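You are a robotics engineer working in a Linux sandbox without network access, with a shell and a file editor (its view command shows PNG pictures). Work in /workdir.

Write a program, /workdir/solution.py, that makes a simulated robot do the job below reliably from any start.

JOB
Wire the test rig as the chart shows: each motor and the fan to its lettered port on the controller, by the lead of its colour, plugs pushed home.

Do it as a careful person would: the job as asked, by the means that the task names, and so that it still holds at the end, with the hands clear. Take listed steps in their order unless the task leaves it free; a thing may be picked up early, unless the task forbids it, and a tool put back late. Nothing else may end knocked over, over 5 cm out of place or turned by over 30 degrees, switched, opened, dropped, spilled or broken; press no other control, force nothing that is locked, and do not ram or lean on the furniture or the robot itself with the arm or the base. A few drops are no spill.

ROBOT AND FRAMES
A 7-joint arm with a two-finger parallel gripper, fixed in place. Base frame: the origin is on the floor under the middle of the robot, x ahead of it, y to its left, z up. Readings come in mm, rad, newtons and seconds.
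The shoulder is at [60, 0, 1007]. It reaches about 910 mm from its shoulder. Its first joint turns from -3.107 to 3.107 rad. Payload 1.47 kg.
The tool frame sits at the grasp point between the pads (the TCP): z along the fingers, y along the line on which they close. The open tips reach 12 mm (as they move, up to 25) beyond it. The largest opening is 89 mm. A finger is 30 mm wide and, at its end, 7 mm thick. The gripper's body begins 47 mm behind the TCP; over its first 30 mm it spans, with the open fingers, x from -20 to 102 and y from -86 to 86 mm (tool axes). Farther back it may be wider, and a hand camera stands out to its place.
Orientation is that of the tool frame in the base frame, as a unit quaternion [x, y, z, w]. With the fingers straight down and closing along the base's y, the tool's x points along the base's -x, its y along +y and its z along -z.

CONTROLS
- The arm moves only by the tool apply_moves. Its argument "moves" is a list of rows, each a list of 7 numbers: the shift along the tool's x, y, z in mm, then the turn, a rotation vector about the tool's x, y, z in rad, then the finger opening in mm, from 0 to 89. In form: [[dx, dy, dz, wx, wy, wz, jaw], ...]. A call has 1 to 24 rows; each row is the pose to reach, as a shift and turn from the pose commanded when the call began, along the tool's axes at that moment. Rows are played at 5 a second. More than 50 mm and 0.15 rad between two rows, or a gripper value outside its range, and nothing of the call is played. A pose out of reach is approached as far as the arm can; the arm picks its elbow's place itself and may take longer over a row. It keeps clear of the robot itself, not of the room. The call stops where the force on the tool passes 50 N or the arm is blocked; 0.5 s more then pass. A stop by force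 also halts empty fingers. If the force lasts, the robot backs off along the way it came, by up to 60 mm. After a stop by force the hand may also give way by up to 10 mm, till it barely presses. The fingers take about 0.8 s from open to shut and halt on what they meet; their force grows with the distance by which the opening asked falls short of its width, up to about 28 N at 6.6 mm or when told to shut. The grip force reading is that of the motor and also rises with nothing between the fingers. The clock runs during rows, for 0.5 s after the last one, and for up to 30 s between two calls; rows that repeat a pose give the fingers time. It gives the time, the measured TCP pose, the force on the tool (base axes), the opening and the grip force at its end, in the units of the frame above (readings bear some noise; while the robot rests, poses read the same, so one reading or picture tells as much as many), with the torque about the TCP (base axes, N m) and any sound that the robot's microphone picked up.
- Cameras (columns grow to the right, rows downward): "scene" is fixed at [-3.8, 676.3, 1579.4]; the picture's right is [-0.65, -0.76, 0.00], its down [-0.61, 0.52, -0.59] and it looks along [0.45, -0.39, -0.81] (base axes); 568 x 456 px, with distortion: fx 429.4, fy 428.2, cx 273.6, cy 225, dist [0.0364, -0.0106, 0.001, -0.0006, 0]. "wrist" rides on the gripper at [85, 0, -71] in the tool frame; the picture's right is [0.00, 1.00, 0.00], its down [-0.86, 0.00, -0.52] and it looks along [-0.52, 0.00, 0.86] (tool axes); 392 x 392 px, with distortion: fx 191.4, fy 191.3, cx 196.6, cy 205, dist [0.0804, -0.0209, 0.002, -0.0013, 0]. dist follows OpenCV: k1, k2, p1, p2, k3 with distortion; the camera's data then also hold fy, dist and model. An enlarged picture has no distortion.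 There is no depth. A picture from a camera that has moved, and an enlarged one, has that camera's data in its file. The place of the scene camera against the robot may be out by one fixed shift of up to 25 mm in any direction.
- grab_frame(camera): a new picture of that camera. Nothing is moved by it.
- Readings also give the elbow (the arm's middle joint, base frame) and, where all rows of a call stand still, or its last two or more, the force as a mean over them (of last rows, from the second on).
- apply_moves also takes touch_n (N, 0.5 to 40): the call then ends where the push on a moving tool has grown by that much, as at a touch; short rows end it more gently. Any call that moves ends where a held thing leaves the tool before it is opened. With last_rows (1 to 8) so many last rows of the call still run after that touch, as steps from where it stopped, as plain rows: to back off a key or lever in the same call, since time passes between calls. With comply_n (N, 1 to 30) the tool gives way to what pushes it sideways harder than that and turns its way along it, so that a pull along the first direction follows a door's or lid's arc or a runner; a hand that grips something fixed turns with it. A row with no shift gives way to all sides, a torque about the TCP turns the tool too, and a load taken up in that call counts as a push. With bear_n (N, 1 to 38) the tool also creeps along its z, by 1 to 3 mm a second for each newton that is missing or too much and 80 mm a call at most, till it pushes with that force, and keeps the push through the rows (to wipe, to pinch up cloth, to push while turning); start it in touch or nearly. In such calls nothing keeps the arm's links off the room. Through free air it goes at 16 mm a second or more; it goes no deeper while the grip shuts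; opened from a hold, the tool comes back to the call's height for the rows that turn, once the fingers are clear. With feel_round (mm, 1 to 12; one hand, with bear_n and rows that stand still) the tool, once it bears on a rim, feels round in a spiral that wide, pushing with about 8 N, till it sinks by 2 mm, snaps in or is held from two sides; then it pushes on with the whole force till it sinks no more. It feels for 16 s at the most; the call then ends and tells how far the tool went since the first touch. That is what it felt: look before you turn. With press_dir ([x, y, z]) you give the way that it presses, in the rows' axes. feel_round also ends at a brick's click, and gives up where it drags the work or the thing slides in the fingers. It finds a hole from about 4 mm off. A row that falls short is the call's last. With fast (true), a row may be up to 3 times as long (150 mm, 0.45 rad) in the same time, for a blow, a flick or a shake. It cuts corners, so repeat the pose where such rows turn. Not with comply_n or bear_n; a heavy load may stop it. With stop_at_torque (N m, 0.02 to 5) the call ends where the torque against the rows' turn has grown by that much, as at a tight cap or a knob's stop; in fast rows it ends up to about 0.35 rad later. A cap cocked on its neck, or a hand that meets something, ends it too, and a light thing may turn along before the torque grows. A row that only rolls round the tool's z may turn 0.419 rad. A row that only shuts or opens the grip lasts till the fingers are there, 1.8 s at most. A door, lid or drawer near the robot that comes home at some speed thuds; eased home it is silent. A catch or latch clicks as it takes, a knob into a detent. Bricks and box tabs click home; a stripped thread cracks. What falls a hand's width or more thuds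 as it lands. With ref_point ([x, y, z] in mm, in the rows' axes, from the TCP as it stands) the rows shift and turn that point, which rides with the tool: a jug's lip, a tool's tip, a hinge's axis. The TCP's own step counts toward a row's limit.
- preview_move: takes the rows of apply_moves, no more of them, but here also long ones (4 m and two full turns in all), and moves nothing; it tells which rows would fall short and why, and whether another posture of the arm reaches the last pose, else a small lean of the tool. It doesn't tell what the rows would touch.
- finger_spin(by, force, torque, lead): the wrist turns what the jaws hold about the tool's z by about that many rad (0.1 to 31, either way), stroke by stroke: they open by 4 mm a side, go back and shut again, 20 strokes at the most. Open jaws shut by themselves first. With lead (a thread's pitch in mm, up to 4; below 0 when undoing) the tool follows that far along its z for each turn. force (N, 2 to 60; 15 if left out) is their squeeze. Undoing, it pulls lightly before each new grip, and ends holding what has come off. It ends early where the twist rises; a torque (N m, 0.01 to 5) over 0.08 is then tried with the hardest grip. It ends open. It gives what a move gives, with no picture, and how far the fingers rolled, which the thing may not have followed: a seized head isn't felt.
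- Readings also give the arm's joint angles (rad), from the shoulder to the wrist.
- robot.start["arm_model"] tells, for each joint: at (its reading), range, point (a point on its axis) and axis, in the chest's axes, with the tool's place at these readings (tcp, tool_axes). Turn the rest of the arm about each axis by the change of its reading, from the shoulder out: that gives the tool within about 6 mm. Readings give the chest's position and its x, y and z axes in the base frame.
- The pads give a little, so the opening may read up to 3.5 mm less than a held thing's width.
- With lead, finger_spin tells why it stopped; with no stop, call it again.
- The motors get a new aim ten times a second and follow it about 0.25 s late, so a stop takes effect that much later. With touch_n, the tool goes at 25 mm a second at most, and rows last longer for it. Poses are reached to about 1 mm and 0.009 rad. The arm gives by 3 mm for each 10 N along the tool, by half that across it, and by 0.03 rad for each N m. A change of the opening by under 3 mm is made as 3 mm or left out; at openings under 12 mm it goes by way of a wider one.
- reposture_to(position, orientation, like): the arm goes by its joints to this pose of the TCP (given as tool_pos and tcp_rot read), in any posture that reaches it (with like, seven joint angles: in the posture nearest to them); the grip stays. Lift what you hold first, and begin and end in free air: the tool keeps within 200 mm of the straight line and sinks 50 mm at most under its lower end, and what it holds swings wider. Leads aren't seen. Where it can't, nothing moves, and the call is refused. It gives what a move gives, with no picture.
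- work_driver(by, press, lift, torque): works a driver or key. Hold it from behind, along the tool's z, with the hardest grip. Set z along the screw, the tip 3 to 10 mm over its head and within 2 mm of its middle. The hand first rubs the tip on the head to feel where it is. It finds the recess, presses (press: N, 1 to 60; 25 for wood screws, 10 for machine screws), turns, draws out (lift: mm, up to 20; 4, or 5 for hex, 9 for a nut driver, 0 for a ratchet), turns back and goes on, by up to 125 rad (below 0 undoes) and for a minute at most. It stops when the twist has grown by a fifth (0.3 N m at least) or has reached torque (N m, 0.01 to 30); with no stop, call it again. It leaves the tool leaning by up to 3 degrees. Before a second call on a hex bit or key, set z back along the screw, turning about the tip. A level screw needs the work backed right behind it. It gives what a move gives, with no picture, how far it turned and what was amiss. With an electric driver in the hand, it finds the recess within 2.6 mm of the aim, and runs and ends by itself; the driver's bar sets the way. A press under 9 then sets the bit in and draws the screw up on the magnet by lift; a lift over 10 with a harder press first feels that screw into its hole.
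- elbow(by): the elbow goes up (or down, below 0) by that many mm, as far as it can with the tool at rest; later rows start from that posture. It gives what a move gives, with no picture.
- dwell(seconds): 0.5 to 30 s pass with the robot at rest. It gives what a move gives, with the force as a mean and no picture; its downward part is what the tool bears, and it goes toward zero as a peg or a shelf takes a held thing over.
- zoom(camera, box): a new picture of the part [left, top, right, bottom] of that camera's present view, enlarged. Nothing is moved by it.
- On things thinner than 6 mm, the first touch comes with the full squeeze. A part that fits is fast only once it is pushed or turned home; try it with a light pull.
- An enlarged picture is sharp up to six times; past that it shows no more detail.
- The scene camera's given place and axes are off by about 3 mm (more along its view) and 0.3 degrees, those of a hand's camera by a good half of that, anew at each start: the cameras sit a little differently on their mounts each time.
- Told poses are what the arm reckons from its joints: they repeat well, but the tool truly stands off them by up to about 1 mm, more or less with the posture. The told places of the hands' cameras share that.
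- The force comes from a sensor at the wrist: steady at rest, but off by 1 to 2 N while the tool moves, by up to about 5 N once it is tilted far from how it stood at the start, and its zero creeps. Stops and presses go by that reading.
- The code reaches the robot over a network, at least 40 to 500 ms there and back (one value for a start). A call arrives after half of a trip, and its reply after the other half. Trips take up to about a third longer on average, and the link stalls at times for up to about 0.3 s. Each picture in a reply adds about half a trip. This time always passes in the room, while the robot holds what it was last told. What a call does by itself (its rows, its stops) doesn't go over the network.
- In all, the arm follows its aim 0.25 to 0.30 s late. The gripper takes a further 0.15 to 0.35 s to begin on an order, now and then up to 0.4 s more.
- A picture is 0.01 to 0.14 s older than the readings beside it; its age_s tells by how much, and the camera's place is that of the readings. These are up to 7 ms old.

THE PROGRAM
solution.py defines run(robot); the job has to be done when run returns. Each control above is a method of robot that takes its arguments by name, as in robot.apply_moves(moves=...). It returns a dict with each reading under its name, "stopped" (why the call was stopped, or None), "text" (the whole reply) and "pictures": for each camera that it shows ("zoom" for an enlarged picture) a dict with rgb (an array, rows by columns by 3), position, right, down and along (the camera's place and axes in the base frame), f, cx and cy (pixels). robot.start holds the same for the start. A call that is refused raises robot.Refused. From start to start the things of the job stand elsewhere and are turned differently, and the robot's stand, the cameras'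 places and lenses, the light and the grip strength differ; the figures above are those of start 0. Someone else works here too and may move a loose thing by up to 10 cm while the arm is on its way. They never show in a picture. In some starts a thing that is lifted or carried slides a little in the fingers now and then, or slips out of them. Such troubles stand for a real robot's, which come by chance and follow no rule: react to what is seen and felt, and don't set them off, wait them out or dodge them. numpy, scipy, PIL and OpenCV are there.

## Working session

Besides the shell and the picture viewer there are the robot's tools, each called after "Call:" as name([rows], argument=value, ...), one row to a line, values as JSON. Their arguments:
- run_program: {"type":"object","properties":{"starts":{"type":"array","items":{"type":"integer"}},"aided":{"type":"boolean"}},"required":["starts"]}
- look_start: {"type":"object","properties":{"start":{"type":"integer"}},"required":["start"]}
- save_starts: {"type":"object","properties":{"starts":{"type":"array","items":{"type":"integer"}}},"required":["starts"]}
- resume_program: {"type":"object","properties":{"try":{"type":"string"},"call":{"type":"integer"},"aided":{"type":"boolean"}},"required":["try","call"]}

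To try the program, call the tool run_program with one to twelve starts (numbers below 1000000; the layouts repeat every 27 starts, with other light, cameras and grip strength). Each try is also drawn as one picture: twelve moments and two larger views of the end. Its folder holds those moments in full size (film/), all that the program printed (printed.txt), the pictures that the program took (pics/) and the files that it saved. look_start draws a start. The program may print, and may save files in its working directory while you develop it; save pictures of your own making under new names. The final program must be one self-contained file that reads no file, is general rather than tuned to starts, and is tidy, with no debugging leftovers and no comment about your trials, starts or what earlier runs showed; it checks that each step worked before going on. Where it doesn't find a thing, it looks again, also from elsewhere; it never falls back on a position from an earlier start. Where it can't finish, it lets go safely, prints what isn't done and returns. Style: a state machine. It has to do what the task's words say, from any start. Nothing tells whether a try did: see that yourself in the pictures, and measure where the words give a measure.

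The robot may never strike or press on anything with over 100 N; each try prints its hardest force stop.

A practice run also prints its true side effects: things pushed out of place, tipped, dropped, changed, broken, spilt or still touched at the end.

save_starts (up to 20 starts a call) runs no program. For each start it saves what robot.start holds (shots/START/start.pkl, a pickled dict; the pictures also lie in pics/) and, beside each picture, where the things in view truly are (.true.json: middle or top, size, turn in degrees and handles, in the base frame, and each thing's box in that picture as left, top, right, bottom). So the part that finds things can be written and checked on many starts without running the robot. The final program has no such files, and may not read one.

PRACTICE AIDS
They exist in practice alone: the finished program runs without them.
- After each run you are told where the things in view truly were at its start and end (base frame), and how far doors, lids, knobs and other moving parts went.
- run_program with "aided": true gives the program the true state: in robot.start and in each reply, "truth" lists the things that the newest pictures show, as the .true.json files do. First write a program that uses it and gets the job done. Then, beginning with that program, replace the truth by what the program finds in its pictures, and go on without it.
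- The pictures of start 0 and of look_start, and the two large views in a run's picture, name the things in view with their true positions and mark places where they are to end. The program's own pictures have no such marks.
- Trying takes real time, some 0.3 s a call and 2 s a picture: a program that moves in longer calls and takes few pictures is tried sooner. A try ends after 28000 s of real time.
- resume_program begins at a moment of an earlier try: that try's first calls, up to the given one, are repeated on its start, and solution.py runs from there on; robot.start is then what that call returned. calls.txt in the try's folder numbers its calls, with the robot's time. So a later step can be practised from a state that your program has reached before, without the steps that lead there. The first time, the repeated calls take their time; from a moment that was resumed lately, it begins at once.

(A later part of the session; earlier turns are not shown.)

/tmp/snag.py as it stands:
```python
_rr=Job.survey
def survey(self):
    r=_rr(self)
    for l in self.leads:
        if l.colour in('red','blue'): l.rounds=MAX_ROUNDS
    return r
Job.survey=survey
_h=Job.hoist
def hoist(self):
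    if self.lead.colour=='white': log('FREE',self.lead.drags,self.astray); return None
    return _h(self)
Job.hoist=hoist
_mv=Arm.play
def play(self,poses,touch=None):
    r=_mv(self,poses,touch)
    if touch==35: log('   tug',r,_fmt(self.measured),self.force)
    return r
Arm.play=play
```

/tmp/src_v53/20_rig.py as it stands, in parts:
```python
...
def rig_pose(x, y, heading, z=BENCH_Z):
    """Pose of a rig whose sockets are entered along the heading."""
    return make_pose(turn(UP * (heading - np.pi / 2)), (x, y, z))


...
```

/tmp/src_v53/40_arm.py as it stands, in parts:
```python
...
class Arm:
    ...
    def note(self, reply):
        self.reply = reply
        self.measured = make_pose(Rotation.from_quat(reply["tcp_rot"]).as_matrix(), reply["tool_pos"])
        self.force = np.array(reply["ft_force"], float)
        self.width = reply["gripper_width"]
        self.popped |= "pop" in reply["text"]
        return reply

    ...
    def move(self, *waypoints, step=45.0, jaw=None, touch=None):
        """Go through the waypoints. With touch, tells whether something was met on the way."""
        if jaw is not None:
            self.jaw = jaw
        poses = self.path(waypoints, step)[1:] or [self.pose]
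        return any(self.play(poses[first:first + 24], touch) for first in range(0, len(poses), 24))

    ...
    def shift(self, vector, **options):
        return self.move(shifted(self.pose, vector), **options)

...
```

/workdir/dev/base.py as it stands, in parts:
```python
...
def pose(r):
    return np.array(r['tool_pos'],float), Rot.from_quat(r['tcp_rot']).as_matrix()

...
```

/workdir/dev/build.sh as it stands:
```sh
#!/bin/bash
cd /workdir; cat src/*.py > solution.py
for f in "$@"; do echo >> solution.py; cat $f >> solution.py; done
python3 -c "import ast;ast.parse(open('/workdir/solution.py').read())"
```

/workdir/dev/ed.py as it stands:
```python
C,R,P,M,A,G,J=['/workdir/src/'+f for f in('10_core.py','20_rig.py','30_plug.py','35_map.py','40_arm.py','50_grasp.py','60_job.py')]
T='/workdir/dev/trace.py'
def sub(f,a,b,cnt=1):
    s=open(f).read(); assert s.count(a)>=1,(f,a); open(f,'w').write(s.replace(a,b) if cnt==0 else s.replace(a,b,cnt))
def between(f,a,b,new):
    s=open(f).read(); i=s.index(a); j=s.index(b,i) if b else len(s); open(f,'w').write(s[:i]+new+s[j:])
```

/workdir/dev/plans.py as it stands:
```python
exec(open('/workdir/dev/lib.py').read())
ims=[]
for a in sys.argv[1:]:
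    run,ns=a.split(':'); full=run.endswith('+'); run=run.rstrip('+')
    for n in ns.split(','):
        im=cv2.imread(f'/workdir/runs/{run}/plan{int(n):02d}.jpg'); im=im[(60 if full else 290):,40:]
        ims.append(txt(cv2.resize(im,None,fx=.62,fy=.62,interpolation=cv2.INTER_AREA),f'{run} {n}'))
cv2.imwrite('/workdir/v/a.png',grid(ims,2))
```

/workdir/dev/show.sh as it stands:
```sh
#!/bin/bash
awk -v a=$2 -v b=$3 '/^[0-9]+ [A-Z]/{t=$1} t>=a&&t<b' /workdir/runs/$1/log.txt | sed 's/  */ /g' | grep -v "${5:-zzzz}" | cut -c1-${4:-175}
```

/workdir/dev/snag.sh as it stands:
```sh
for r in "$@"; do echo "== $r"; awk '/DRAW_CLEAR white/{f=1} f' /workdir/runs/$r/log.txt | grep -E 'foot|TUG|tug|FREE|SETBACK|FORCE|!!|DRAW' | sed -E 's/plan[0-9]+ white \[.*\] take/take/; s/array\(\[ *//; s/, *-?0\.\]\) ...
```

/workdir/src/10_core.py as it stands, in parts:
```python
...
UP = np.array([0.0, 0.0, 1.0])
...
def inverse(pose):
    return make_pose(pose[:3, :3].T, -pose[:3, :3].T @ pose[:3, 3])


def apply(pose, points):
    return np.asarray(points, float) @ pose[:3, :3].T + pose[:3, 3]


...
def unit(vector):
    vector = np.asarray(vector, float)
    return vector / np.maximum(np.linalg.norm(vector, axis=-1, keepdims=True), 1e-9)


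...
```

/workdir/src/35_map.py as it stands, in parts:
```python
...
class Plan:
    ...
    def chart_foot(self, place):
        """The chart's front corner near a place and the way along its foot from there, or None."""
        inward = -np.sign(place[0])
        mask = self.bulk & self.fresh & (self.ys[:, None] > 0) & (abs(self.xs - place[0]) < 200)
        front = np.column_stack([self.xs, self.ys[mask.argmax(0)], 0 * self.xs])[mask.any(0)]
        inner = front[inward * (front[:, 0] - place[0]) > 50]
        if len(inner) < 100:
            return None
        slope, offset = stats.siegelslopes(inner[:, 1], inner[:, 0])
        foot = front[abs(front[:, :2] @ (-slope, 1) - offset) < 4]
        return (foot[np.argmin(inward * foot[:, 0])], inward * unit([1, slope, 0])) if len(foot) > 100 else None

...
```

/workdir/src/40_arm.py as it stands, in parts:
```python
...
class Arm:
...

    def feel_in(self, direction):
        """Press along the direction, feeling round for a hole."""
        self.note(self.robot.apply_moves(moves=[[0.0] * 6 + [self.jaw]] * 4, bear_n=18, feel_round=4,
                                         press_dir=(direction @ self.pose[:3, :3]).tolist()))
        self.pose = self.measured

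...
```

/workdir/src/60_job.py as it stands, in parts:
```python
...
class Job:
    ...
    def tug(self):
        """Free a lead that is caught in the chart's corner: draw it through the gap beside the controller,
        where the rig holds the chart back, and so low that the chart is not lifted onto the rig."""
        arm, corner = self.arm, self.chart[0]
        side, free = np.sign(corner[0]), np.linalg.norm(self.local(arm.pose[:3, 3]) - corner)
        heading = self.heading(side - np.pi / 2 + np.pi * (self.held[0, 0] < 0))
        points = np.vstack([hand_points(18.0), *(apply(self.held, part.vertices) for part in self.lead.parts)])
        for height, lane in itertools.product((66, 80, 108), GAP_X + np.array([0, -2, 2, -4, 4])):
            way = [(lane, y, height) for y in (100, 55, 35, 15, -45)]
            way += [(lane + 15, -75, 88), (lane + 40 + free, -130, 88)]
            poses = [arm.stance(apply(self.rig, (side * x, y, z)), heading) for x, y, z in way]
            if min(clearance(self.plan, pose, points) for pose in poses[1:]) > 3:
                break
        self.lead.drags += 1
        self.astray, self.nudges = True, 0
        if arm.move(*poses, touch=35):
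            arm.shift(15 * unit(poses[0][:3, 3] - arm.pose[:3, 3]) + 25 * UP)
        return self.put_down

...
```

Call:
run_program(starts=[455,536,563,590,617,644])

```text
start 455: the program ran to its end; ended at 898 s after 569 calls; force stops 0; side effects: none; picture: runs/057_start455/film.png
truly, at the start (base frame, mm): red lead middle [307.0, 341.0, 743.0]; red plug middle [108.0, 503.0, 746.0], turned 50.0 degrees; red plug middle [508.0, 182.0, 746.0], turned -128.0 degrees; green lead middle [158.0, 459.0, 743.0]; green plug middle [4.0, 550.0, 746.0], turned 59.0 degrees; green plug middle [312.0, 367.0, 746.0], turned -121.0 degrees; blue lead middle [533.0, 109.0, 743.0]; blue plug middle [408.0, 237.0, 746.0], turned 46.0 degrees; blue plug middle [652.0, -25.0, 746.0], turned -141.0 degrees; yellow lead middle [539.0, 398.0, 743.0]; yellow plug middle [346.0, 567.0, 746.0], turned 49.0 degrees; yellow plug middle [732.0, 229.0, 746.0], turned -131.0 degrees; white lead middle [603.0, 407.0, 744.0]; white plug middle [424.0, 623.0, 747.0], turned 47.0 degrees; white plug middle [786.0, 194.0, 746.0], turned -139.0 degrees
truly, at the end (base frame, mm): red lead middle [262.0, 307.0, 754.0]; red plug middle [447.0, 271.0, 781.0], turned -45.0 degrees; red plug middle [225.0, 493.0, 780.0], turned -44.0 degrees; green lead middle [264.0, 326.0, 775.0]; green plug middle [285.0, 433.0, 780.0], turned -45.0 degrees; green plug middle [363.0, 355.0, 780.0], turned -44.0 degrees; blue lead middle [455.0, 139.0, 758.0]; blue plug middle [553.0, 164.0, 781.0], turned -44.0 degrees; blue plug middle [476.0, 243.0, 780.0], turned -45.0 degrees; yellow lead middle [425.0, 145.0, 755.0]; yellow plug middle [391.0, 327.0, 780.0], turned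 -45.0 degrees; yellow plug middle [614.0, 105.0, 780.0], turned -45.0 degrees; white lead middle [504.0, 90.0, 755.0]; white plug middle [678.0, 41.0, 780.0], turned -45.0 degrees; white plug middle [420.0, 299.0, 780.0], turned -45.0 degrees

start 536: the program ran to its end; ended at 1274 s after 708 calls; force stops 0; side effects: none; picture: runs/057_start536/film.png
truly, at the start (base frame, mm): red lead middle [307.0, 341.0, 743.0]; red plug middle [108.0, 503.0, 746.0], turned 50.0 degrees; red plug middle [508.0, 182.0, 746.0], turned -128.0 degrees; green lead middle [158.0, 459.0, 743.0]; green plug middle [4.0, 550.0, 746.0], turned 59.0 degrees; green plug middle [312.0, 367.0, 746.0], turned -121.0 degrees; blue lead middle [533.0, 109.0, 743.0]; blue plug middle [408.0, 237.0, 746.0], turned 46.0 degrees; blue plug middle [652.0, -25.0, 746.0], turned -141.0 degrees; yellow lead middle [539.0, 398.0, 743.0]; yellow plug middle [346.0, 567.0, 746.0], turned 49.0 degrees; yellow plug middle [732.0, 229.0, 746.0], turned -131.0 degrees; white lead middle [603.0, 407.0, 744.0]; white plug middle [424.0, 623.0, 747.0], turned 47.0 degrees; white plug middle [786.0, 194.0, 746.0], turned -139.0 degrees
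truly, at the end (base frame, mm): red lead middle [264.0, 307.0, 753.0]; red plug middle [447.0, 270.0, 778.0], turned -45.0 degrees; red plug middle [225.0, 493.0, 780.0], turned -44.0 degrees; green lead middle [263.0, 330.0, 760.0]; green plug middle [285.0, 433.0, 780.0], turned -46.0 degrees; green plug middle [363.0, 355.0, 780.0], turned -45.0 degrees; blue lead middle [455.0, 139.0, 759.0]; blue plug middle [554.0, 164.0, 780.0], turned -44.0 degrees; blue plug middle [476.0, 243.0, 780.0], turned -46.0 degrees; yellow lead middle [425.0, 144.0, 754.0]; yellow plug middle [391.0, 327.0, 780.0], turned -44.0 degrees; yellow plug middle [614.0, 105.0, 780.0], turned -46.0 degrees; white lead middle [523.0, 139.0, 784.0]; white plug middle [420.0, 299.0, 780.0], turned 135.0 degrees; white plug middle [678.0, 41.0, 781.0], turned -45.0 degrees
Setback in pick: the plug is not where it was
Setback in lay: a pose was out of reach
Setback in put_down: a pose was out of reach
Setback in pick: the plug is not where it was

start 563: the program ran to its end; ended at 1037 s after 629 calls; force stops 0; side effects: none; picture: runs/057_start563/film.png
truly, at the start (base frame, mm): red lead middle [307.0, 341.0, 743.0]; red plug middle [108.0, 503.0, 746.0], turned 50.0 degrees; red plug middle [508.0, 182.0, 746.0], turned -128.0 degrees; green lead middle [158.0, 459.0, 743.0]; green plug middle [4.0, 550.0, 746.0], turned 59.0 degrees; green plug middle [312.0, 367.0, 746.0], turned -121.0 degrees; blue lead middle [533.0, 109.0, 743.0]; blue plug middle [408.0, 237.0, 746.0], turned 46.0 degrees; blue plug middle [652.0, -25.0, 746.0], turned -141.0 degrees; yellow lead middle [539.0, 398.0, 743.0]; yellow plug middle [346.0, 567.0, 746.0], turned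 49.0 degrees; yellow plug middle [732.0, 229.0, 746.0], turned -131.0 degrees; white lead middle [603.0, 407.0, 744.0]; white plug middle [424.0, 623.0, 747.0], turned 47.0 degrees; white plug middle [786.0, 194.0, 746.0], turned -139.0 degrees
truly, at the end (base frame, mm): red lead middle [259.0, 311.0, 754.0]; red plug middle [447.0, 271.0, 780.0], turned -45.0 degrees; red plug middle [225.0, 493.0, 780.0], turned -45.0 degrees; green lead middle [263.0, 326.0, 770.0]; green plug middle [285.0, 434.0, 780.0], turned -46.0 degrees; green plug middle [363.0, 355.0, 780.0], turned -43.0 degrees; blue lead middle [454.0, 139.0, 759.0]; blue plug middle [554.0, 164.0, 780.0], turned -45.0 degrees; blue plug middle [476.0, 242.0, 780.0], turned -45.0 degrees; yellow lead middle [424.0, 144.0, 755.0]; yellow plug middle [391.0, 327.0, 780.0], turned -44.0 degrees; yellow plug middle [614.0, 105.0, 780.0], turned -45.0 degrees; white lead middle [490.0, 90.0, 752.0]; white plug middle [678.0, 41.0, 780.0], turned -45.0 degrees; white plug middle [420.0, 299.0, 780.0], turned -45.0 degrees
Setback in put_down: stopped in row 3: the held thing left the tool; the commanded pose is now the measured one

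start 590: the program ran to its end; ended at 1026 s after 558 calls; force stops 0; side effects: none; picture: runs/057_start590/film.png
truly, at the start (base frame, mm): red lead middle [307.0, 341.0, 743.0]; red plug middle [108.0, 503.0, 746.0], turned 50.0 degrees; red plug middle [508.0, 182.0, 746.0], turned -128.0 degrees; green lead middle [158.0, 459.0, 743.0]; green plug middle [4.0, 550.0, 746.0], turned 59.0 degrees; green plug middle [312.0, 367.0, 746.0], turned -121.0 degrees; blue lead middle [533.0, 109.0, 743.0]; blue plug middle [408.0, 237.0, 746.0], turned 46.0 degrees; blue plug middle [652.0, -25.0, 746.0], turned -141.0 degrees; yellow lead middle [539.0, 398.0, 743.0]; yellow plug middle [346.0, 567.0, 746.0], turned 49.0 degrees; yellow plug middle [732.0, 229.0, 746.0], turned -131.0 degrees; white lead middle [603.0, 407.0, 744.0]; white plug middle [424.0, 623.0, 747.0], turned 47.0 degrees; white plug middle [786.0, 194.0, 746.0], turned -139.0 degrees
truly, at the end (base frame, mm): red lead middle [261.0, 308.0, 752.0]; red plug middle [447.0, 271.0, 780.0], turned -46.0 degrees; red plug middle [225.0, 493.0, 779.0], turned -45.0 degrees; green lead middle [263.0, 330.0, 759.0]; green plug middle [285.0, 433.0, 780.0], turned -45.0 degrees; green plug middle [363.0, 355.0, 780.0], turned -45.0 degrees; blue lead middle [454.0, 138.0, 760.0]; blue plug middle [554.0, 165.0, 780.0], turned -45.0 degrees; blue plug middle [476.0, 243.0, 780.0], turned -45.0 degrees; yellow lead middle [424.0, 144.0, 755.0]; yellow plug middle [391.0, 327.0, 780.0], turned -45.0 degrees; yellow plug middle [614.0, 105.0, 780.0], turned -45.0 degrees; white lead middle [469.0, 113.0, 757.0]; white plug middle [678.0, 41.0, 780.0], turned 135.0 degrees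; white plug middle [420.0, 299.0, 780.0], turned 135.0 degrees

start 617: the program ran to its end; ended at 919 s after 575 calls; force stops 0; side effects: none; picture: runs/057_start617/film.png
truly, at the start (base frame, mm): red lead middle [307.0, 341.0, 743.0]; red plug middle [108.0, 503.0, 746.0], turned 50.0 degrees; green lead middle [158.0, 459.0, 743.0]; green plug middle [4.0, 550.0, 746.0], turned 59.0 degrees; green plug middle [312.0, 367.0, 746.0], turned -121.0 degrees; blue lead middle [533.0, 109.0, 743.0]; blue plug middle [408.0, 237.0, 746.0], turned 46.0 degrees; blue plug middle [652.0, -25.0, 746.0], turned -141.0 degrees; yellow lead middle [539.0, 398.0, 743.0]; yellow plug middle [346.0, 567.0, 746.0], turned 49.0 degrees; yellow plug middle [732.0, 229.0, 746.0], turned -131.0 degrees; white lead middle [603.0, 407.0, 744.0]; white plug middle [424.0, 623.0, 747.0], turned 47.0 degrees; white plug middle [786.0, 194.0, 746.0], turned -139.0 degrees
truly, at the end (base frame, mm): red lead middle [262.0, 307.0, 755.0]; red plug middle [447.0, 271.0, 780.0], turned -46.0 degrees; red plug middle [225.0, 493.0, 780.0], turned -45.0 degrees; green lead middle [264.0, 329.0, 759.0]; green plug middle [285.0, 433.0, 780.0], turned -45.0 degrees; green plug middle [363.0, 356.0, 780.0], turned -45.0 degrees; blue lead middle [455.0, 138.0, 760.0]; blue plug middle [554.0, 164.0, 780.0], turned -45.0 degrees; blue plug middle [476.0, 242.0, 780.0], turned -45.0 degrees; yellow lead middle [425.0, 143.0, 754.0]; yellow plug middle [391.0, 327.0, 780.0], turned -44.0 degrees; yellow plug middle [614.0, 105.0, 780.0], turned -45.0 degrees; white lead middle [490.0, 93.0, 755.0]; white plug middle [678.0, 41.0, 780.0], turned -45.0 degrees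; white plug middle [420.0, 299.0, 780.0], turned -45.0 degrees
Setback in tug: stopped in row 17: the held thing left the tool; the commanded pose is now the measured one

start 644: the program ran to its end; ended at 1341 s after 742 calls; force stops 1, the hardest at 50 N; side effects: none; picture: runs/057_start644/film.png
truly, at the start (base frame, mm): red lead middle [307.0, 341.0, 743.0]; red plug middle [108.0, 503.0, 746.0], turned 50.0 degrees; red plug middle [508.0, 182.0, 746.0], turned -128.0 degrees; green lead middle [158.0, 459.0, 743.0]; green plug middle [4.0, 550.0, 746.0], turned 59.0 degrees; green plug middle [312.0, 367.0, 746.0], turned -121.0 degrees; blue lead middle [533.0, 109.0, 743.0]; blue plug middle [408.0, 237.0, 746.0], turned 46.0 degrees; blue plug middle [652.0, -25.0, 746.0], turned -141.0 degrees; yellow lead middle [539.0, 398.0, 743.0]; yellow plug middle [346.0, 567.0, 746.0], turned 49.0 degrees; yellow plug middle [732.0, 229.0, 746.0], turned -131.0 degrees; white lead middle [603.0, 407.0, 744.0]; white plug middle [424.0, 623.0, 747.0], turned 47.0 degrees; white plug middle [786.0, 194.0, 746.0], turned -139.0 degrees
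truly, at the end (base frame, mm): red lead middle [271.0, 298.0, 753.0]; red plug middle [447.0, 271.0, 780.0], turned -45.0 degrees; red plug middle [225.0, 493.0, 780.0], turned -44.0 degrees; green lead middle [265.0, 331.0, 755.0]; green plug middle [285.0, 433.0, 780.0], turned -45.0 degrees; green plug middle [363.0, 355.0, 779.0], turned -44.0 degrees; blue lead middle [455.0, 137.0, 759.0]; blue plug middle [553.0, 163.0, 780.0], turned -44.0 degrees; blue plug middle [476.0, 243.0, 780.0], turned -46.0 degrees; yellow lead middle [423.0, 144.0, 755.0]; yellow plug middle [391.0, 326.0, 780.0], turned -43.0 degrees; yellow plug middle [613.0, 104.0, 780.0], turned -46.0 degrees; white lead middle [457.0, 107.0, 757.0]; white plug middle [676.0, 41.0, 780.0], turned 132.0 degrees; white plug middle [420.0, 299.0, 780.0], turned 135.0 degrees
Setback in put_down: stopped in row 3: the held thing left the tool; the commanded pose is now the measured one
Setback in push_back: the chart's foot does not show
Setback in push_back: the chart's foot does not show
Setback in push_back: the chart's foot does not show
Setback in push_back: the chart's foot does not show
Setback in push_back: the chart's foot does not show
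Setback in pick: stopped in row 2: the force on the tool passed its limit at 50 N (the readings are from after the stop); the commanded pose is now the measured one
Setback in put_down: stopped in row 22: the arm was blocked (arm near the robot's body); the commanded pose is now the measured one
Setback in put_down: stopped in row 2: the arm was blocked (hand on something outside); the commanded pose is now the measured one
Setback in put_down: a pose was out of reach
Not done: putting the chart back
```

```bash
cd /workdir; dev/snag.sh 057_start455 057_start536 057_start563 057_start590 057_start617 057_start644; grep -E '^[0-9]+ (CHOOSE|PUSH_BACK|TUG|DRAW)|plan[0-9]' runs/057_start644/log.txt | awk '/DRAW/{f=1} f' | cut -c1-60 | paste -sd' ' | cut -c1-1500
```

```text
== 057_start455
600 DRAW_CLEAR white; foot (-164., 158., 16); foot (-181., 192., 12); foot (-124., 206., 12); take (-212.0 234.0 6.0 h168 u0 r0) cost 1.5 firm to 0 TUG;677 TUG white; foot (-99., 93., 25); foot (-181., 196., 10); foot (-122., 209., 11);
== 057_start536
648 DRAW_CLEAR white; foot (-166., 159., 16); foot (-182., 194., 12); foot (-125., 206., 12); take (-218.0 228.0 6.0 h168 u0 r0) cost 0.4 firm to 0 TUG;728 TUG white; foot (-77., 93., 28); foot (-178., 193., 12); foot (-122., 206., 13); SETBACK Setback('the plug is not where it was') ; !! 1119.2 None ['out of reach, approached as far as the arm can: row 11 (row 11: joint 7 at its end (1 is at ; SETBACK Setback('a pose was out of reach') ; !! 1120.5 None ['out of reach, approached as far as the arm can: row 1 (row 1: joint 7 at its end (1 is at th; SETBACK Setback('a pose was out of reach') ; SETBACK Setback('the plug is not where it was') ;
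== 057_start563
698 DRAW_CLEAR white; foot (-163., 158., 16); foot (-181., 191., 12); foot (-121., 202., 12); take (-214.0 226.0 6.0 h168 u0 r0) cost 0.4 firm to 0 TUG;780 TUG white; foot (-162., 204., 10); foot (-125., 213., 10);
== 057_start590
686 DRAW_CLEAR white; foot (-166., 160., 16); foot (-183., 194., 12); foot (-122., 206., 12); take (-216.0 234.0 6.0 h162 u0 r0) cost 0.4 firm to 0 TUG;773 TUG white; foot (-158., 70., 34); foot (-263., 165., 18); foot (-119., 201., 22);
== 057_start617
624 DRAW_CLEAR white; foot (-166., 160., 16); foot (-182., 194., 12); foot (-121., 206., 12); take (-206.0 244.0 6.0 h156 u0 r0) cost 1.5 firm to 0 TUG;697 TUG white; !! 711.0 stopped in row 17: the held thing left the tool; the commanded pose is now the measured one []; SETBACK Setback('stopped in row 17: the held thing left the tool; the commanded pose is now the measured one'; foot (-83., 93., 25); foot (-179., 195., 10); foot (-121., 208., 11);
== 057_start644
702 DRAW_CLEAR white; foot (-166., 169., 14); foot (-178., 197., 11); foot (-125., 207., 12); take (-222.0 196.0 6.0 h-168 u0 r0) cost 0.0 firm to 0 TUG;783 TUG white; FORCE 803.4 [25.8 -3.5 -4.9]; !! 804.9 stopped in row 3: the held thing left the tool; the commanded pose is now the measured one []; SETBACK Setback('stopped in row 3: the held thing left the tool; the commanded pose is now the measured one'); foot (-144., 46., 42); foot (-156., 66., 43); foot (-193., 96., 45); foot None; SETBACK Setback("the chart's foot does not show") ; foot None; SETBACK Setback("the chart's foot does not show") ; foot None; SETBACK Setback("the chart's foot does not show") ; foot None; SETBACK Setback("the chart's foot does not show") ; foot None; SETBACK Setback("the chart's foot does not show") ; !! 1068.7 stopped in row 2: the force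 on the tool passed its limit at 50 N (the readings are from after the s; SETBACK Setback('stopped in row 2: the force on the tool passed its limit at 50 N (the readings are from afte; !! 1107.1 stopped in row 22: the arm was blocked (arm near the robot's body); the commanded pose is now the m; SETBACK Setback("stopped in row 22: the arm was blocked (arm near the robot's body); the commanded pose is no; !! 1157.7 stopped in row 2: the arm was blocked (hand on something outside); the commanded pose is now the me; SETBACK Setback('stopped in row 2: the arm was blocked (hand on something outside); the commanded pose is now; !! 1159.3 stopped in row 1: the arm was blocked (hand on something outside); the commanded pose is now the me; !! 1219.0 None ["out of reach, approached as far as the arm can: row 13 (row 13: the arm would meet the robot; SETBACK Setback('a pose was out of reach') ; !! 1222.4 None ["out of reach, approached as far as the arm can: row 2 (row 2: the arm would meet the robot's; !! 1224.8 None ["out of reach, approached as far as the arm can: row 1 (row 1: the arm would meet the robot's; !! 1287.2 None ['heard: pop'];
702 DRAW_CLEAR white 711 CHOOSE white    plan10 white ['(332.0 176.0 6.0 h-6 u0 r0)', '(-226.0 222 711 PUSH_BACK white 728 CHOOSE white    plan12 white ['(332.0 176.0 6.0 h-6 u0 r0)', '(-226.0 222 728 PUSH_BACK white 745 CHOOSE white    plan14 white ['(332.0 176.0 6.0 h-6 u0 r0)', '(-226.0 222 745 PUSH_BACK white 747 CHOOSE white    plan16 white ['(312.0 186.0 6.0 h18 u0 r0)', '(-222.0 196 783 TUG white 807 CHOOSE white    plan17 white ['(312.0 186.0 6.0 h18 u0 r0)', '(-222.0 196 807 PUSH_BACK white 825 CHOOSE white    plan19 white ['(312.0 186.0 6.0 h18 u0 r0)', '(-222.0 196 825 PUSH_BACK white 842 CHOOSE white    plan21 white ['(312.0 186.0 6.0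 h18 u0 r0)', '(-222.0 196 842 PUSH_BACK white 858 CHOOSE white    plan23 white ['(312.0 186.0 6.0 h18 u0 r0)', '(-222.0 196 858 PUSH_BACK white 863 CHOOSE white    plan24 white ['(312.0 186.0 6.0 h18 u0 r0)', '(-222.0 196 863 PUSH_BACK white 867 CHOOSE white    plan25 white ['(312.0 186.0 6.0 h18 u0 r0)', '(-222.0 196 867 PUSH_BACK white 872 CHOOSE white    plan26 white ['(312.0 186.0 6.0 h18 u0 r0)', '(-222.0 196 872 PUSH_BACK white 877 CHOOSE white    plan27 white ['(312.0 186.0 6.0 h18 u0 r0)', '(-222.0 196 877 PUSH_BACK white 881 CHOOSE white    plan28 white ['(160.0 152.0 6.0 h18 u0 r0)', '(-178.0 -64 992 CHOOSE white    plan29 white ['(422.0 -116.0 6.0 h36 u0 r0)', '(-42.0 -94 1042 CHOOSE white    plan30 white ['(-42.0 -94.0 6.0 h96 u0 r0)'] take (-42.0  1080 CHOOSE white    plan31 white ['(-46.0 -94.0 6.0 h102 u0 r0)'] take (-
```

View /workdir/runs/057_start644/film.png

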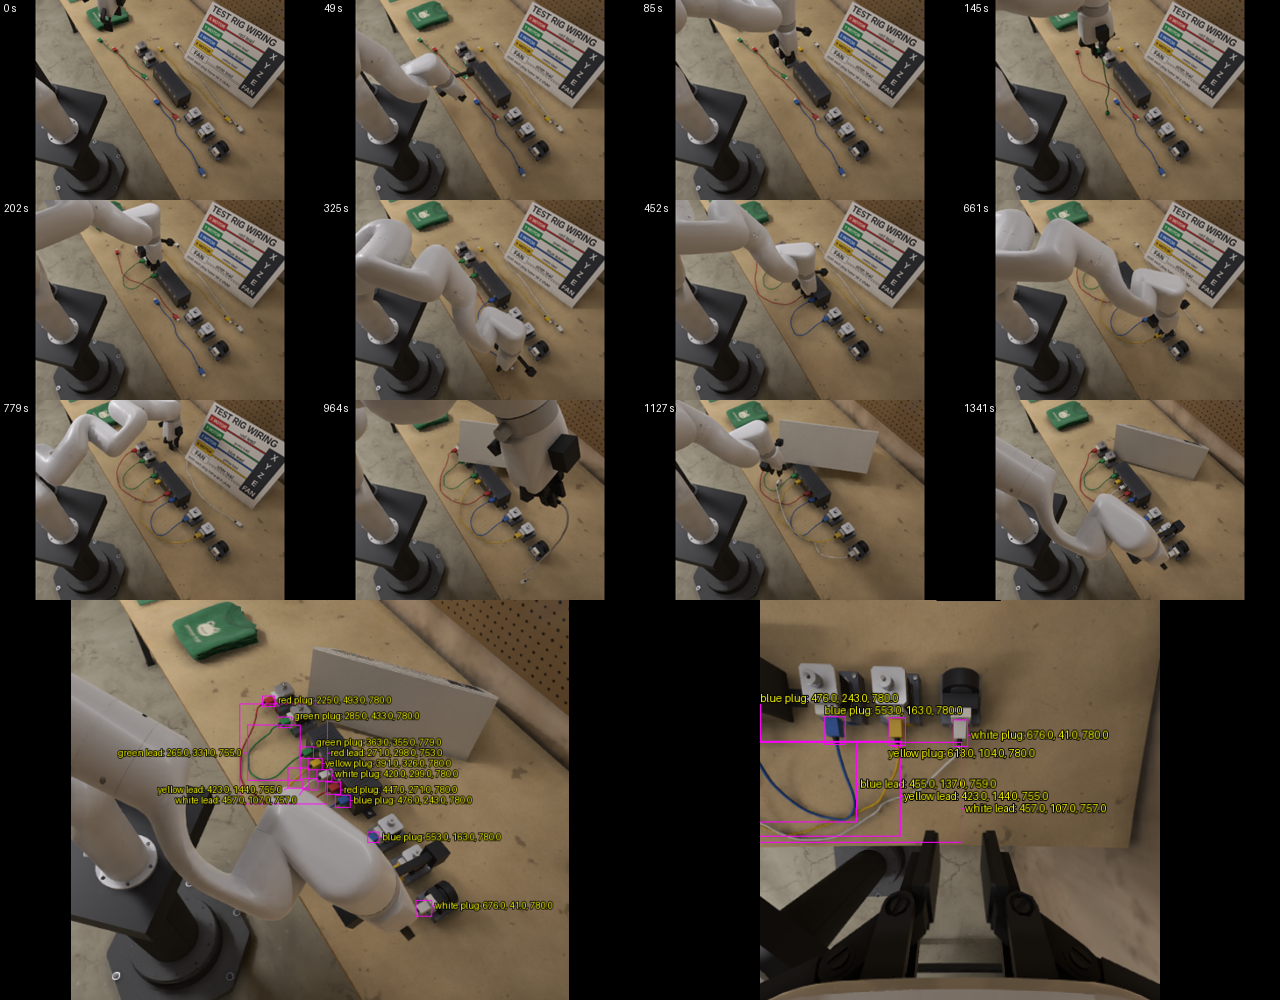

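```bash
cd /workdir; python3 dev/plans.py 057_start644+:16,18,20,22,28 057_start590+:18; dev/show.sh 057_start644 780 885 150 plan; awk '$1>783 && $1<862' runs/057_start644/joints.txt | python3 -c "
import sys
sys.argv=['x']
exec(open('/workdir/dev/lib.py').read())
RIG=rig_pose(428.5,307.5,np.radians(45))
for l in sys.stdin:
    p=l.split('|'); print(*p[0].split()[:2],np.round(apply(inverse(RIG),[float(x) for x in p[1].split()])))
"
```

```text
783 TUG white
 FORCE 803.4 [25.8 -3.5 -4.9]
803 PUT_DOWN white
 !! 804.9 stopped in row 3: the held thing left the tool; the commanded pose is now the measured one []
 SETBACK Setback('stopped in row 3: the held thing left the tool; the commanded pose is now the measured one') 
805 LET_GO white
807 CHOOSE white
807 PUSH_BACK white
 foot (array([-144., 46., -0.]), 42)
825 CHOOSE white
825 PUSH_BACK white
 foot (array([-156., 66., -0.]), 43)
842 CHOOSE white
842 PUSH_BACK white
 foot (array([-193., 96., -0.]), 45)
858 CHOOSE white
858 PUSH_BACK white
 foot None
 SETBACK Setback("the chart's foot does not show") 
860 RECOVER white
860 LET_GO white
863 CHOOSE white
863 PUSH_BACK white
 foot None
 SETBACK Setback("the chart's foot does not show") 
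864 RECOVER white
864 LET_GO white
867 CHOOSE white
867 PUSH_BACK white
 foot None
 SETBACK Setback("the chart's foot does not show") 
869 RECOVER white
869 LET_GO white
872 CHOOSE white
872 PUSH_BACK white
 foot None
 SETBACK Setback("the chart's foot does not show") 
874 RECOVER white
874 LET_GO white
877 CHOOSE white
877 PUSH_BACK white
 foot None
 SETBACK Setback("the chart's foot does not show") 
879 RECOVER white
879 LET_GO white
881 CHOOSE white
803.4 tug [-291. -123.   86.]
804.9 put_down [-332. -121.  131.]
806.5 let_go [-332. -121.  131.]
807.4 let_go [-332. -121.  146.]
811.7 push_back [-112.  -69.  350.]
814.0 push_back [-92.  56. 250.]
820.3 push_back [-110.   76.  119.]
823.4 push_back [-142.  110.  120.]
824.7 push_back [-105.   69.  187.]
826.6 push_back [-86. -71. 350.]
828.9 push_back [-103.   77.  249.]
835.1 push_back [-122.   95.  119.]
840.3 push_back [-188.  166.  124.]
841.6 push_back [-150.  125.  192.]
844.0 push_back [-150.  -71.  349.]
846.8 push_back [-141.  108.  248.]
853.1 push_back [-161.  126.  119.]
856.1 push_back [-193.  158.  124.]
857.5 push_back [-154.  118.  191.]
859.6 push_back [-113.  -70.  349.]
861.7 let_go [-112.  -69.  349.]
```

View /workdir/v/a.png

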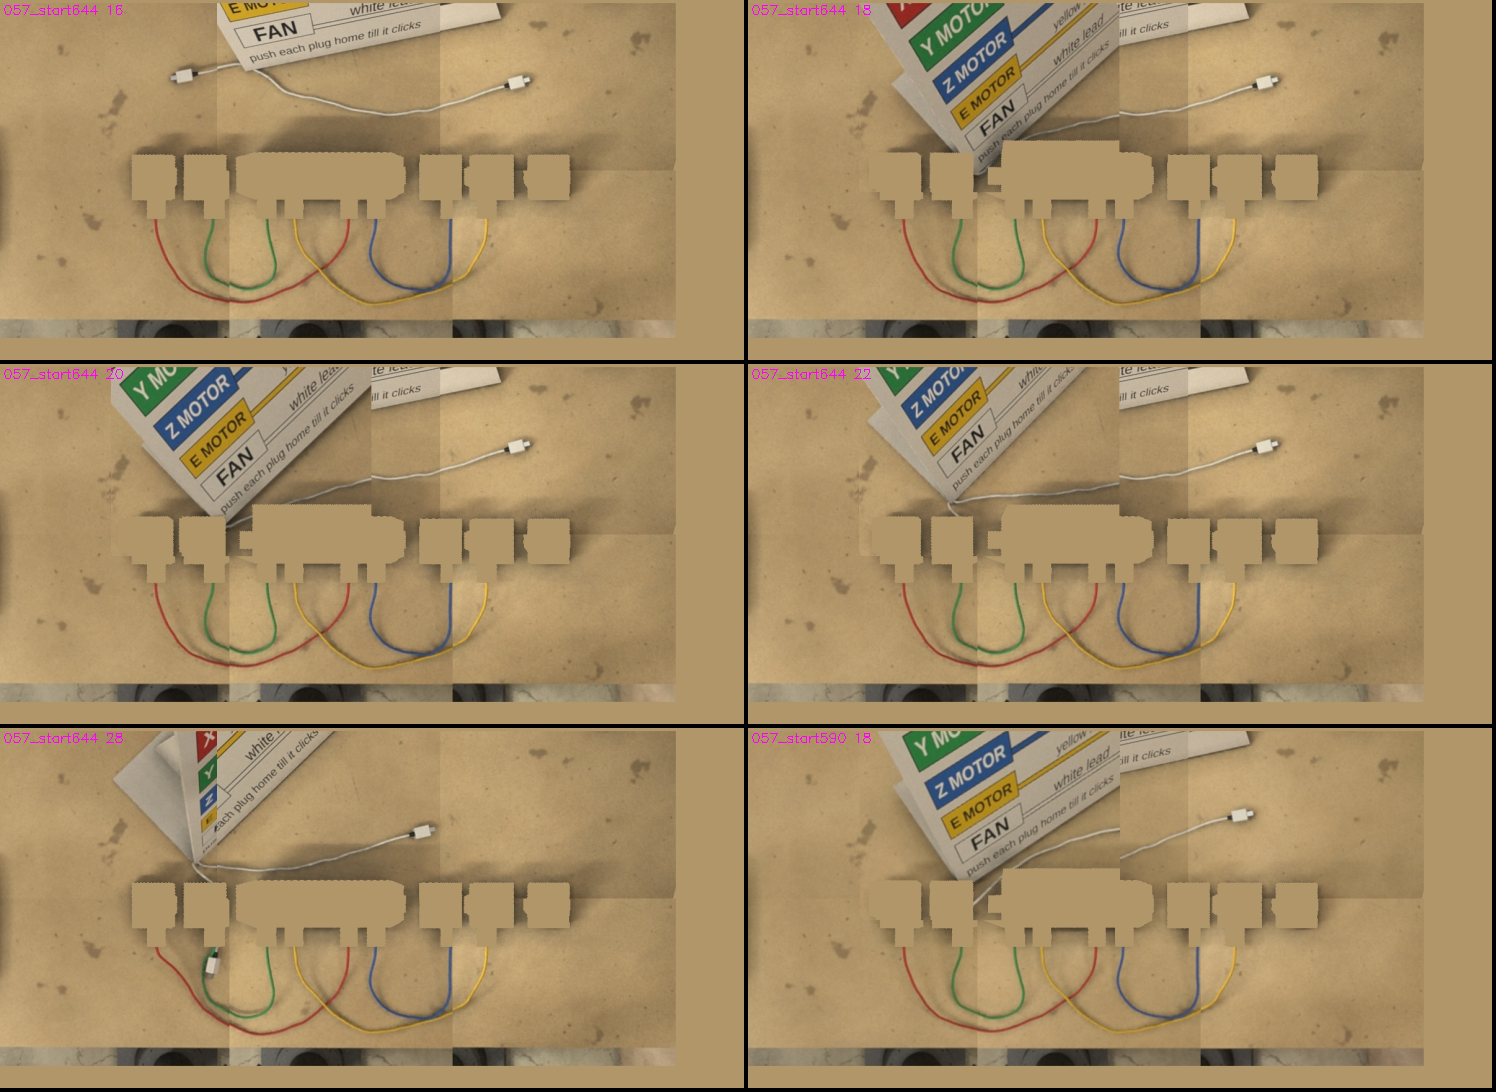

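```bash
cd /workdir; grep -E ' (78[0-9]|79[0-9]|80[0-7])\.[0-9] s' runs/057_start644/calls.txt; cat dev/rt.py | head -40; cat > /tmp/exp.py <<'E'
def run(robot):
    RIG=rig_pose(428.5,307.5,np.radians(45))
    def rep(tag,r): print(tag,r['time'],np.round(apply(inverse(RIG),r['tool_pos'])),np.round(np.array(r['ft_force'])@RIG[:3,:3],1),r['gripper_width'],r['stopped'])
    r=robot.start; rep('start',r)
    for i in range(6):
        r=robot.dwell(seconds=2); rep('dwell',r)
    R=Rotation.from_quat(r['tcp_rot']).as_matrix()
    way=R.T@RIG[:3,:3]@unit([-1,-.4,0])
    for i in range(30):
        r=robot.apply_moves(moves=[[*map(float,way*k),0,0,0,0] for k in (1,2,3,4)]); rep('step',r)
        if r['stopped']: break
    robot.grab_frame(camera='scene')
E
dev/build.sh /tmp/exp.py
```

```text
430 781.6 s apply_moves
431 783.0 s apply_moves
432 783.2 s zoom
433 803.4 s apply_moves
434 804.9 s apply_moves
435 806.5 s apply_moves
436 807.4 s apply_moves
import pickle
_log=open('log.txt','w',buffering=1)
def log(*a): print(*a,file=_log)
np.set_printoptions(suppress=True,precision=2,linewidth=200)
def dump(view):
    d=dict(view.__dict__); d['rgb']=d['rgb'].astype(np.uint8); return d
def save(name,obj): pickle.dump(obj,open(name+'.pkl','wb'))
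def J(a,tag=''): log(tag,'t',a.reply['time'],'q',a.reply['joint angles'],'strain',np.round(a.strain(a.pose),2),'err',np.round(a.measured[:3,3]-a.pose[:3,3],1),'F',a.force,'w',a.width)
```

Call:
resume_program(try="057_start644", call=433)

```text
start 644: the program ran to its end; ended at 868 s after 37 calls; force stops 0; side effects: wi white lead a is still touched; picture: runs/058_start644/film.png
truly, at the start (base frame, mm): red lead middle [307.0, 341.0, 743.0]; red plug middle [108.0, 503.0, 746.0], turned 50.0 degrees; red plug middle [508.0, 182.0, 746.0], turned -128.0 degrees; green lead middle [158.0, 459.0, 743.0]; green plug middle [4.0, 550.0, 746.0], turned 59.0 degrees; green plug middle [312.0, 367.0, 746.0], turned -121.0 degrees; blue lead middle [533.0, 109.0, 743.0]; blue plug middle [408.0, 237.0, 746.0], turned 46.0 degrees; blue plug middle [652.0, -25.0, 746.0], turned -141.0 degrees; yellow lead middle [539.0, 398.0, 743.0]; yellow plug middle [346.0, 567.0, 746.0], turned 49.0 degrees; yellow plug middle [732.0, 229.0, 746.0], turned -131.0 degrees; white lead middle [603.0, 407.0, 744.0]; white plug middle [424.0, 623.0, 747.0], turned 47.0 degrees; white plug middle [786.0, 194.0, 746.0], turned -139.0 degrees
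truly, at the end (base frame, mm): red lead middle [261.0, 307.0, 755.0]; red plug middle [448.0, 271.0, 780.0], turned -45.0 degrees; red plug middle [225.0, 493.0, 781.0], turned -45.0 degrees; green lead middle [256.0, 338.0, 759.0]; green plug middle [280.0, 435.0, 780.0], turned -61.0 degrees; green plug middle [363.0, 355.0, 780.0], turned -44.0 degrees; blue lead middle [454.0, 138.0, 759.0]; blue plug middle [553.0, 163.0, 780.0], turned -44.0 degrees; blue plug middle [476.0, 242.0, 780.0], turned -45.0 degrees; yellow lead middle [424.0, 142.0, 755.0]; yellow plug middle [391.0, 327.0, 780.0], turned -44.0 degrees; yellow plug middle [613.0, 104.0, 780.0], turned -45.0 degrees; white lead middle [293.0, 433.0, 770.0]; white plug middle [22.0, 474.0, 804.0], turned 78.0 degrees; white plug middle [557.0, 375.0, 749.0], turned -26.0 degrees; folded green t-shirt middle [-13.0, 751.0, 771.0], turned -44.0 degrees
start 803.4 [-290. -123.   86.] [20.7 15.8 -4.9] 17.9 None
dwell 806.1 [-294. -124.   86.] [13.9 11.1 -3.9] 17.9 None
dwell 808.8 [-304. -130.   88.] [ 0.  -0.1 -0.2] 17.9 None
dwell 811.6 [-304. -130.   88.] [-0.1 -0.1 -0.2] 17.9 None
dwell 814.3 [-304. -130.   88.] [-0.1 -0.1 -0.2] 17.9 None
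dwell 817.0 [-304. -130.   88.] [-0.1 -0.2 -0.3] 17.9 None
dwell 819.8 [-304. -130.   88.] [ 0.  -0.1 -0.2] 17.9 None
step 821.4 [-307. -131.   88.] [ 0.1 -0.1 -0.3] 17.9 None
step 823.0 [-311. -133.   88.] [-0.   0.1 -0.2] 17.9 None
step 824.6 [-315. -134.   88.] [ 0.2 -0.1 -0.3] 17.9 None
step 826.3 [-318. -136.   88.] [ 0.2 -0.1 -0.2] 17.9 None
step 827.9 [-322. -137.   88.] [ 0.2  0.1 -0.3] 17.9 None
step 829.5 [-325. -139.   88.] [ 0.  -0.1 -0.2] 17.9 None
step 831.1 [-329. -140.   88.] [ 0.1 -0.1 -0.3] 17.9 None
step 832.7 [-333. -142.   88.] [ 0.1  0.  -0.1] 17.9 None
step 834.2 [-337. -143.   88.] [-0.1 -0.1 -0.2] 17.9 None
step 835.9 [-340. -145.   88.] [ 0.  -0.1 -0.3] 17.9 None
step 837.5 [-344. -147.   88.] [ 0.   0.  -0.2] 17.9 None
step 839.1 [-348. -148.   88.] [ 0.   0.  -0.2] 17.9 None
step 840.7 [-351. -149.   88.] [ 0.1  0.1 -0.3] 17.9 None
step 842.3 [-355. -151.   88.] [ 0.1 -0.1 -0.1] 17.9 None
step 843.9 [-359. -152.   88.] [ 0.   0.  -0.3] 17.9 None
step 845.5 [-362. -154.   88.] [ 0.1 -0.1 -0.1] 17.9 None
step 847.1 [-366. -155.   88.] [ 0.   0.  -0.3] 17.9 None
step 848.7 [-370. -157.   88.] [ 0.1  0.  -0.4] 17.9 None
step 850.3 [-373. -158.   88.] [-0.   0.1 -0.1] 17.9 None
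step 851.9 [-377. -159.   88.] [ 0.1  0.  -0.1] 17.9 None
step 853.5 [-381. -161.   88.] [ 0.1  0.  -0.2] 17.9 None
step 855.1 [-385. -163.   88.] [-0.   0.1  0. ] 17.9 None
step 856.7 [-388. -164.   88.] [0.1 0.  0. ] 17.9 None
step 858.3 [-392. -166.   88.] [ 0.2  0.1 -0.2] 17.9 None
step 859.9 [-395. -167.   88.] [ 0.1 -0.1 -0.1] 17.9 None
step 861.5 [-399. -169.   88.] [-0.1  0.1 -0.2] 17.9 None
step 863.1 [-402. -170.   88.] [ 0.1  0.1 -0.1] 17.9 None
step 864.7 [-406. -172.   88.] [0.1 0.  0. ] 17.9 None
step 866.3 [-410. -173.   88.] [ 0.1 -0.1 -0.1] 17.9 None
step 867.9 [-414. -174.   88.] [ 0.1 -0.1 -0.2] 17.9 None
```

```bash
cd /workdir; python3 - <<'E'
exec(open('/workdir/dev/ed.py').read())
sub(J,'''        if arm.move(*poses, touch=35):
            arm.shift(15 * unit(poses[0][:3, 3] - arm.pose[:3, 3]) + 25 * UP)
''','''        if arm.move(*poses, touch=35) or not arm.slackens():
            arm.shift(15 * unit(poses[0][:3, 3] - arm.pose[:3, 3]) + 25 * UP)
''')
sub(A,'''    def feel_in(self, direction):
''','''    def slackens(self):
        """Keep up a pull while a pinched lead gives; tells whether it came slack."""
        for _ in range(6):
            if np.linalg.norm(self.force) < 8:
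                return True
            self.note(self.robot.dwell(seconds=3))
        return False

    def feel_in(self, direction):
''')
sub(M,'if len(inner) < 100:','if len(inner) < 60:')
E
cat > /tmp/snag2.py <<'E'
exec(open('/tmp/snag.py').read()) if 0 else None
E
dev/build.sh dev/rt.py dev/trace.py /tmp/snag.py
```

```text
(no output)
```

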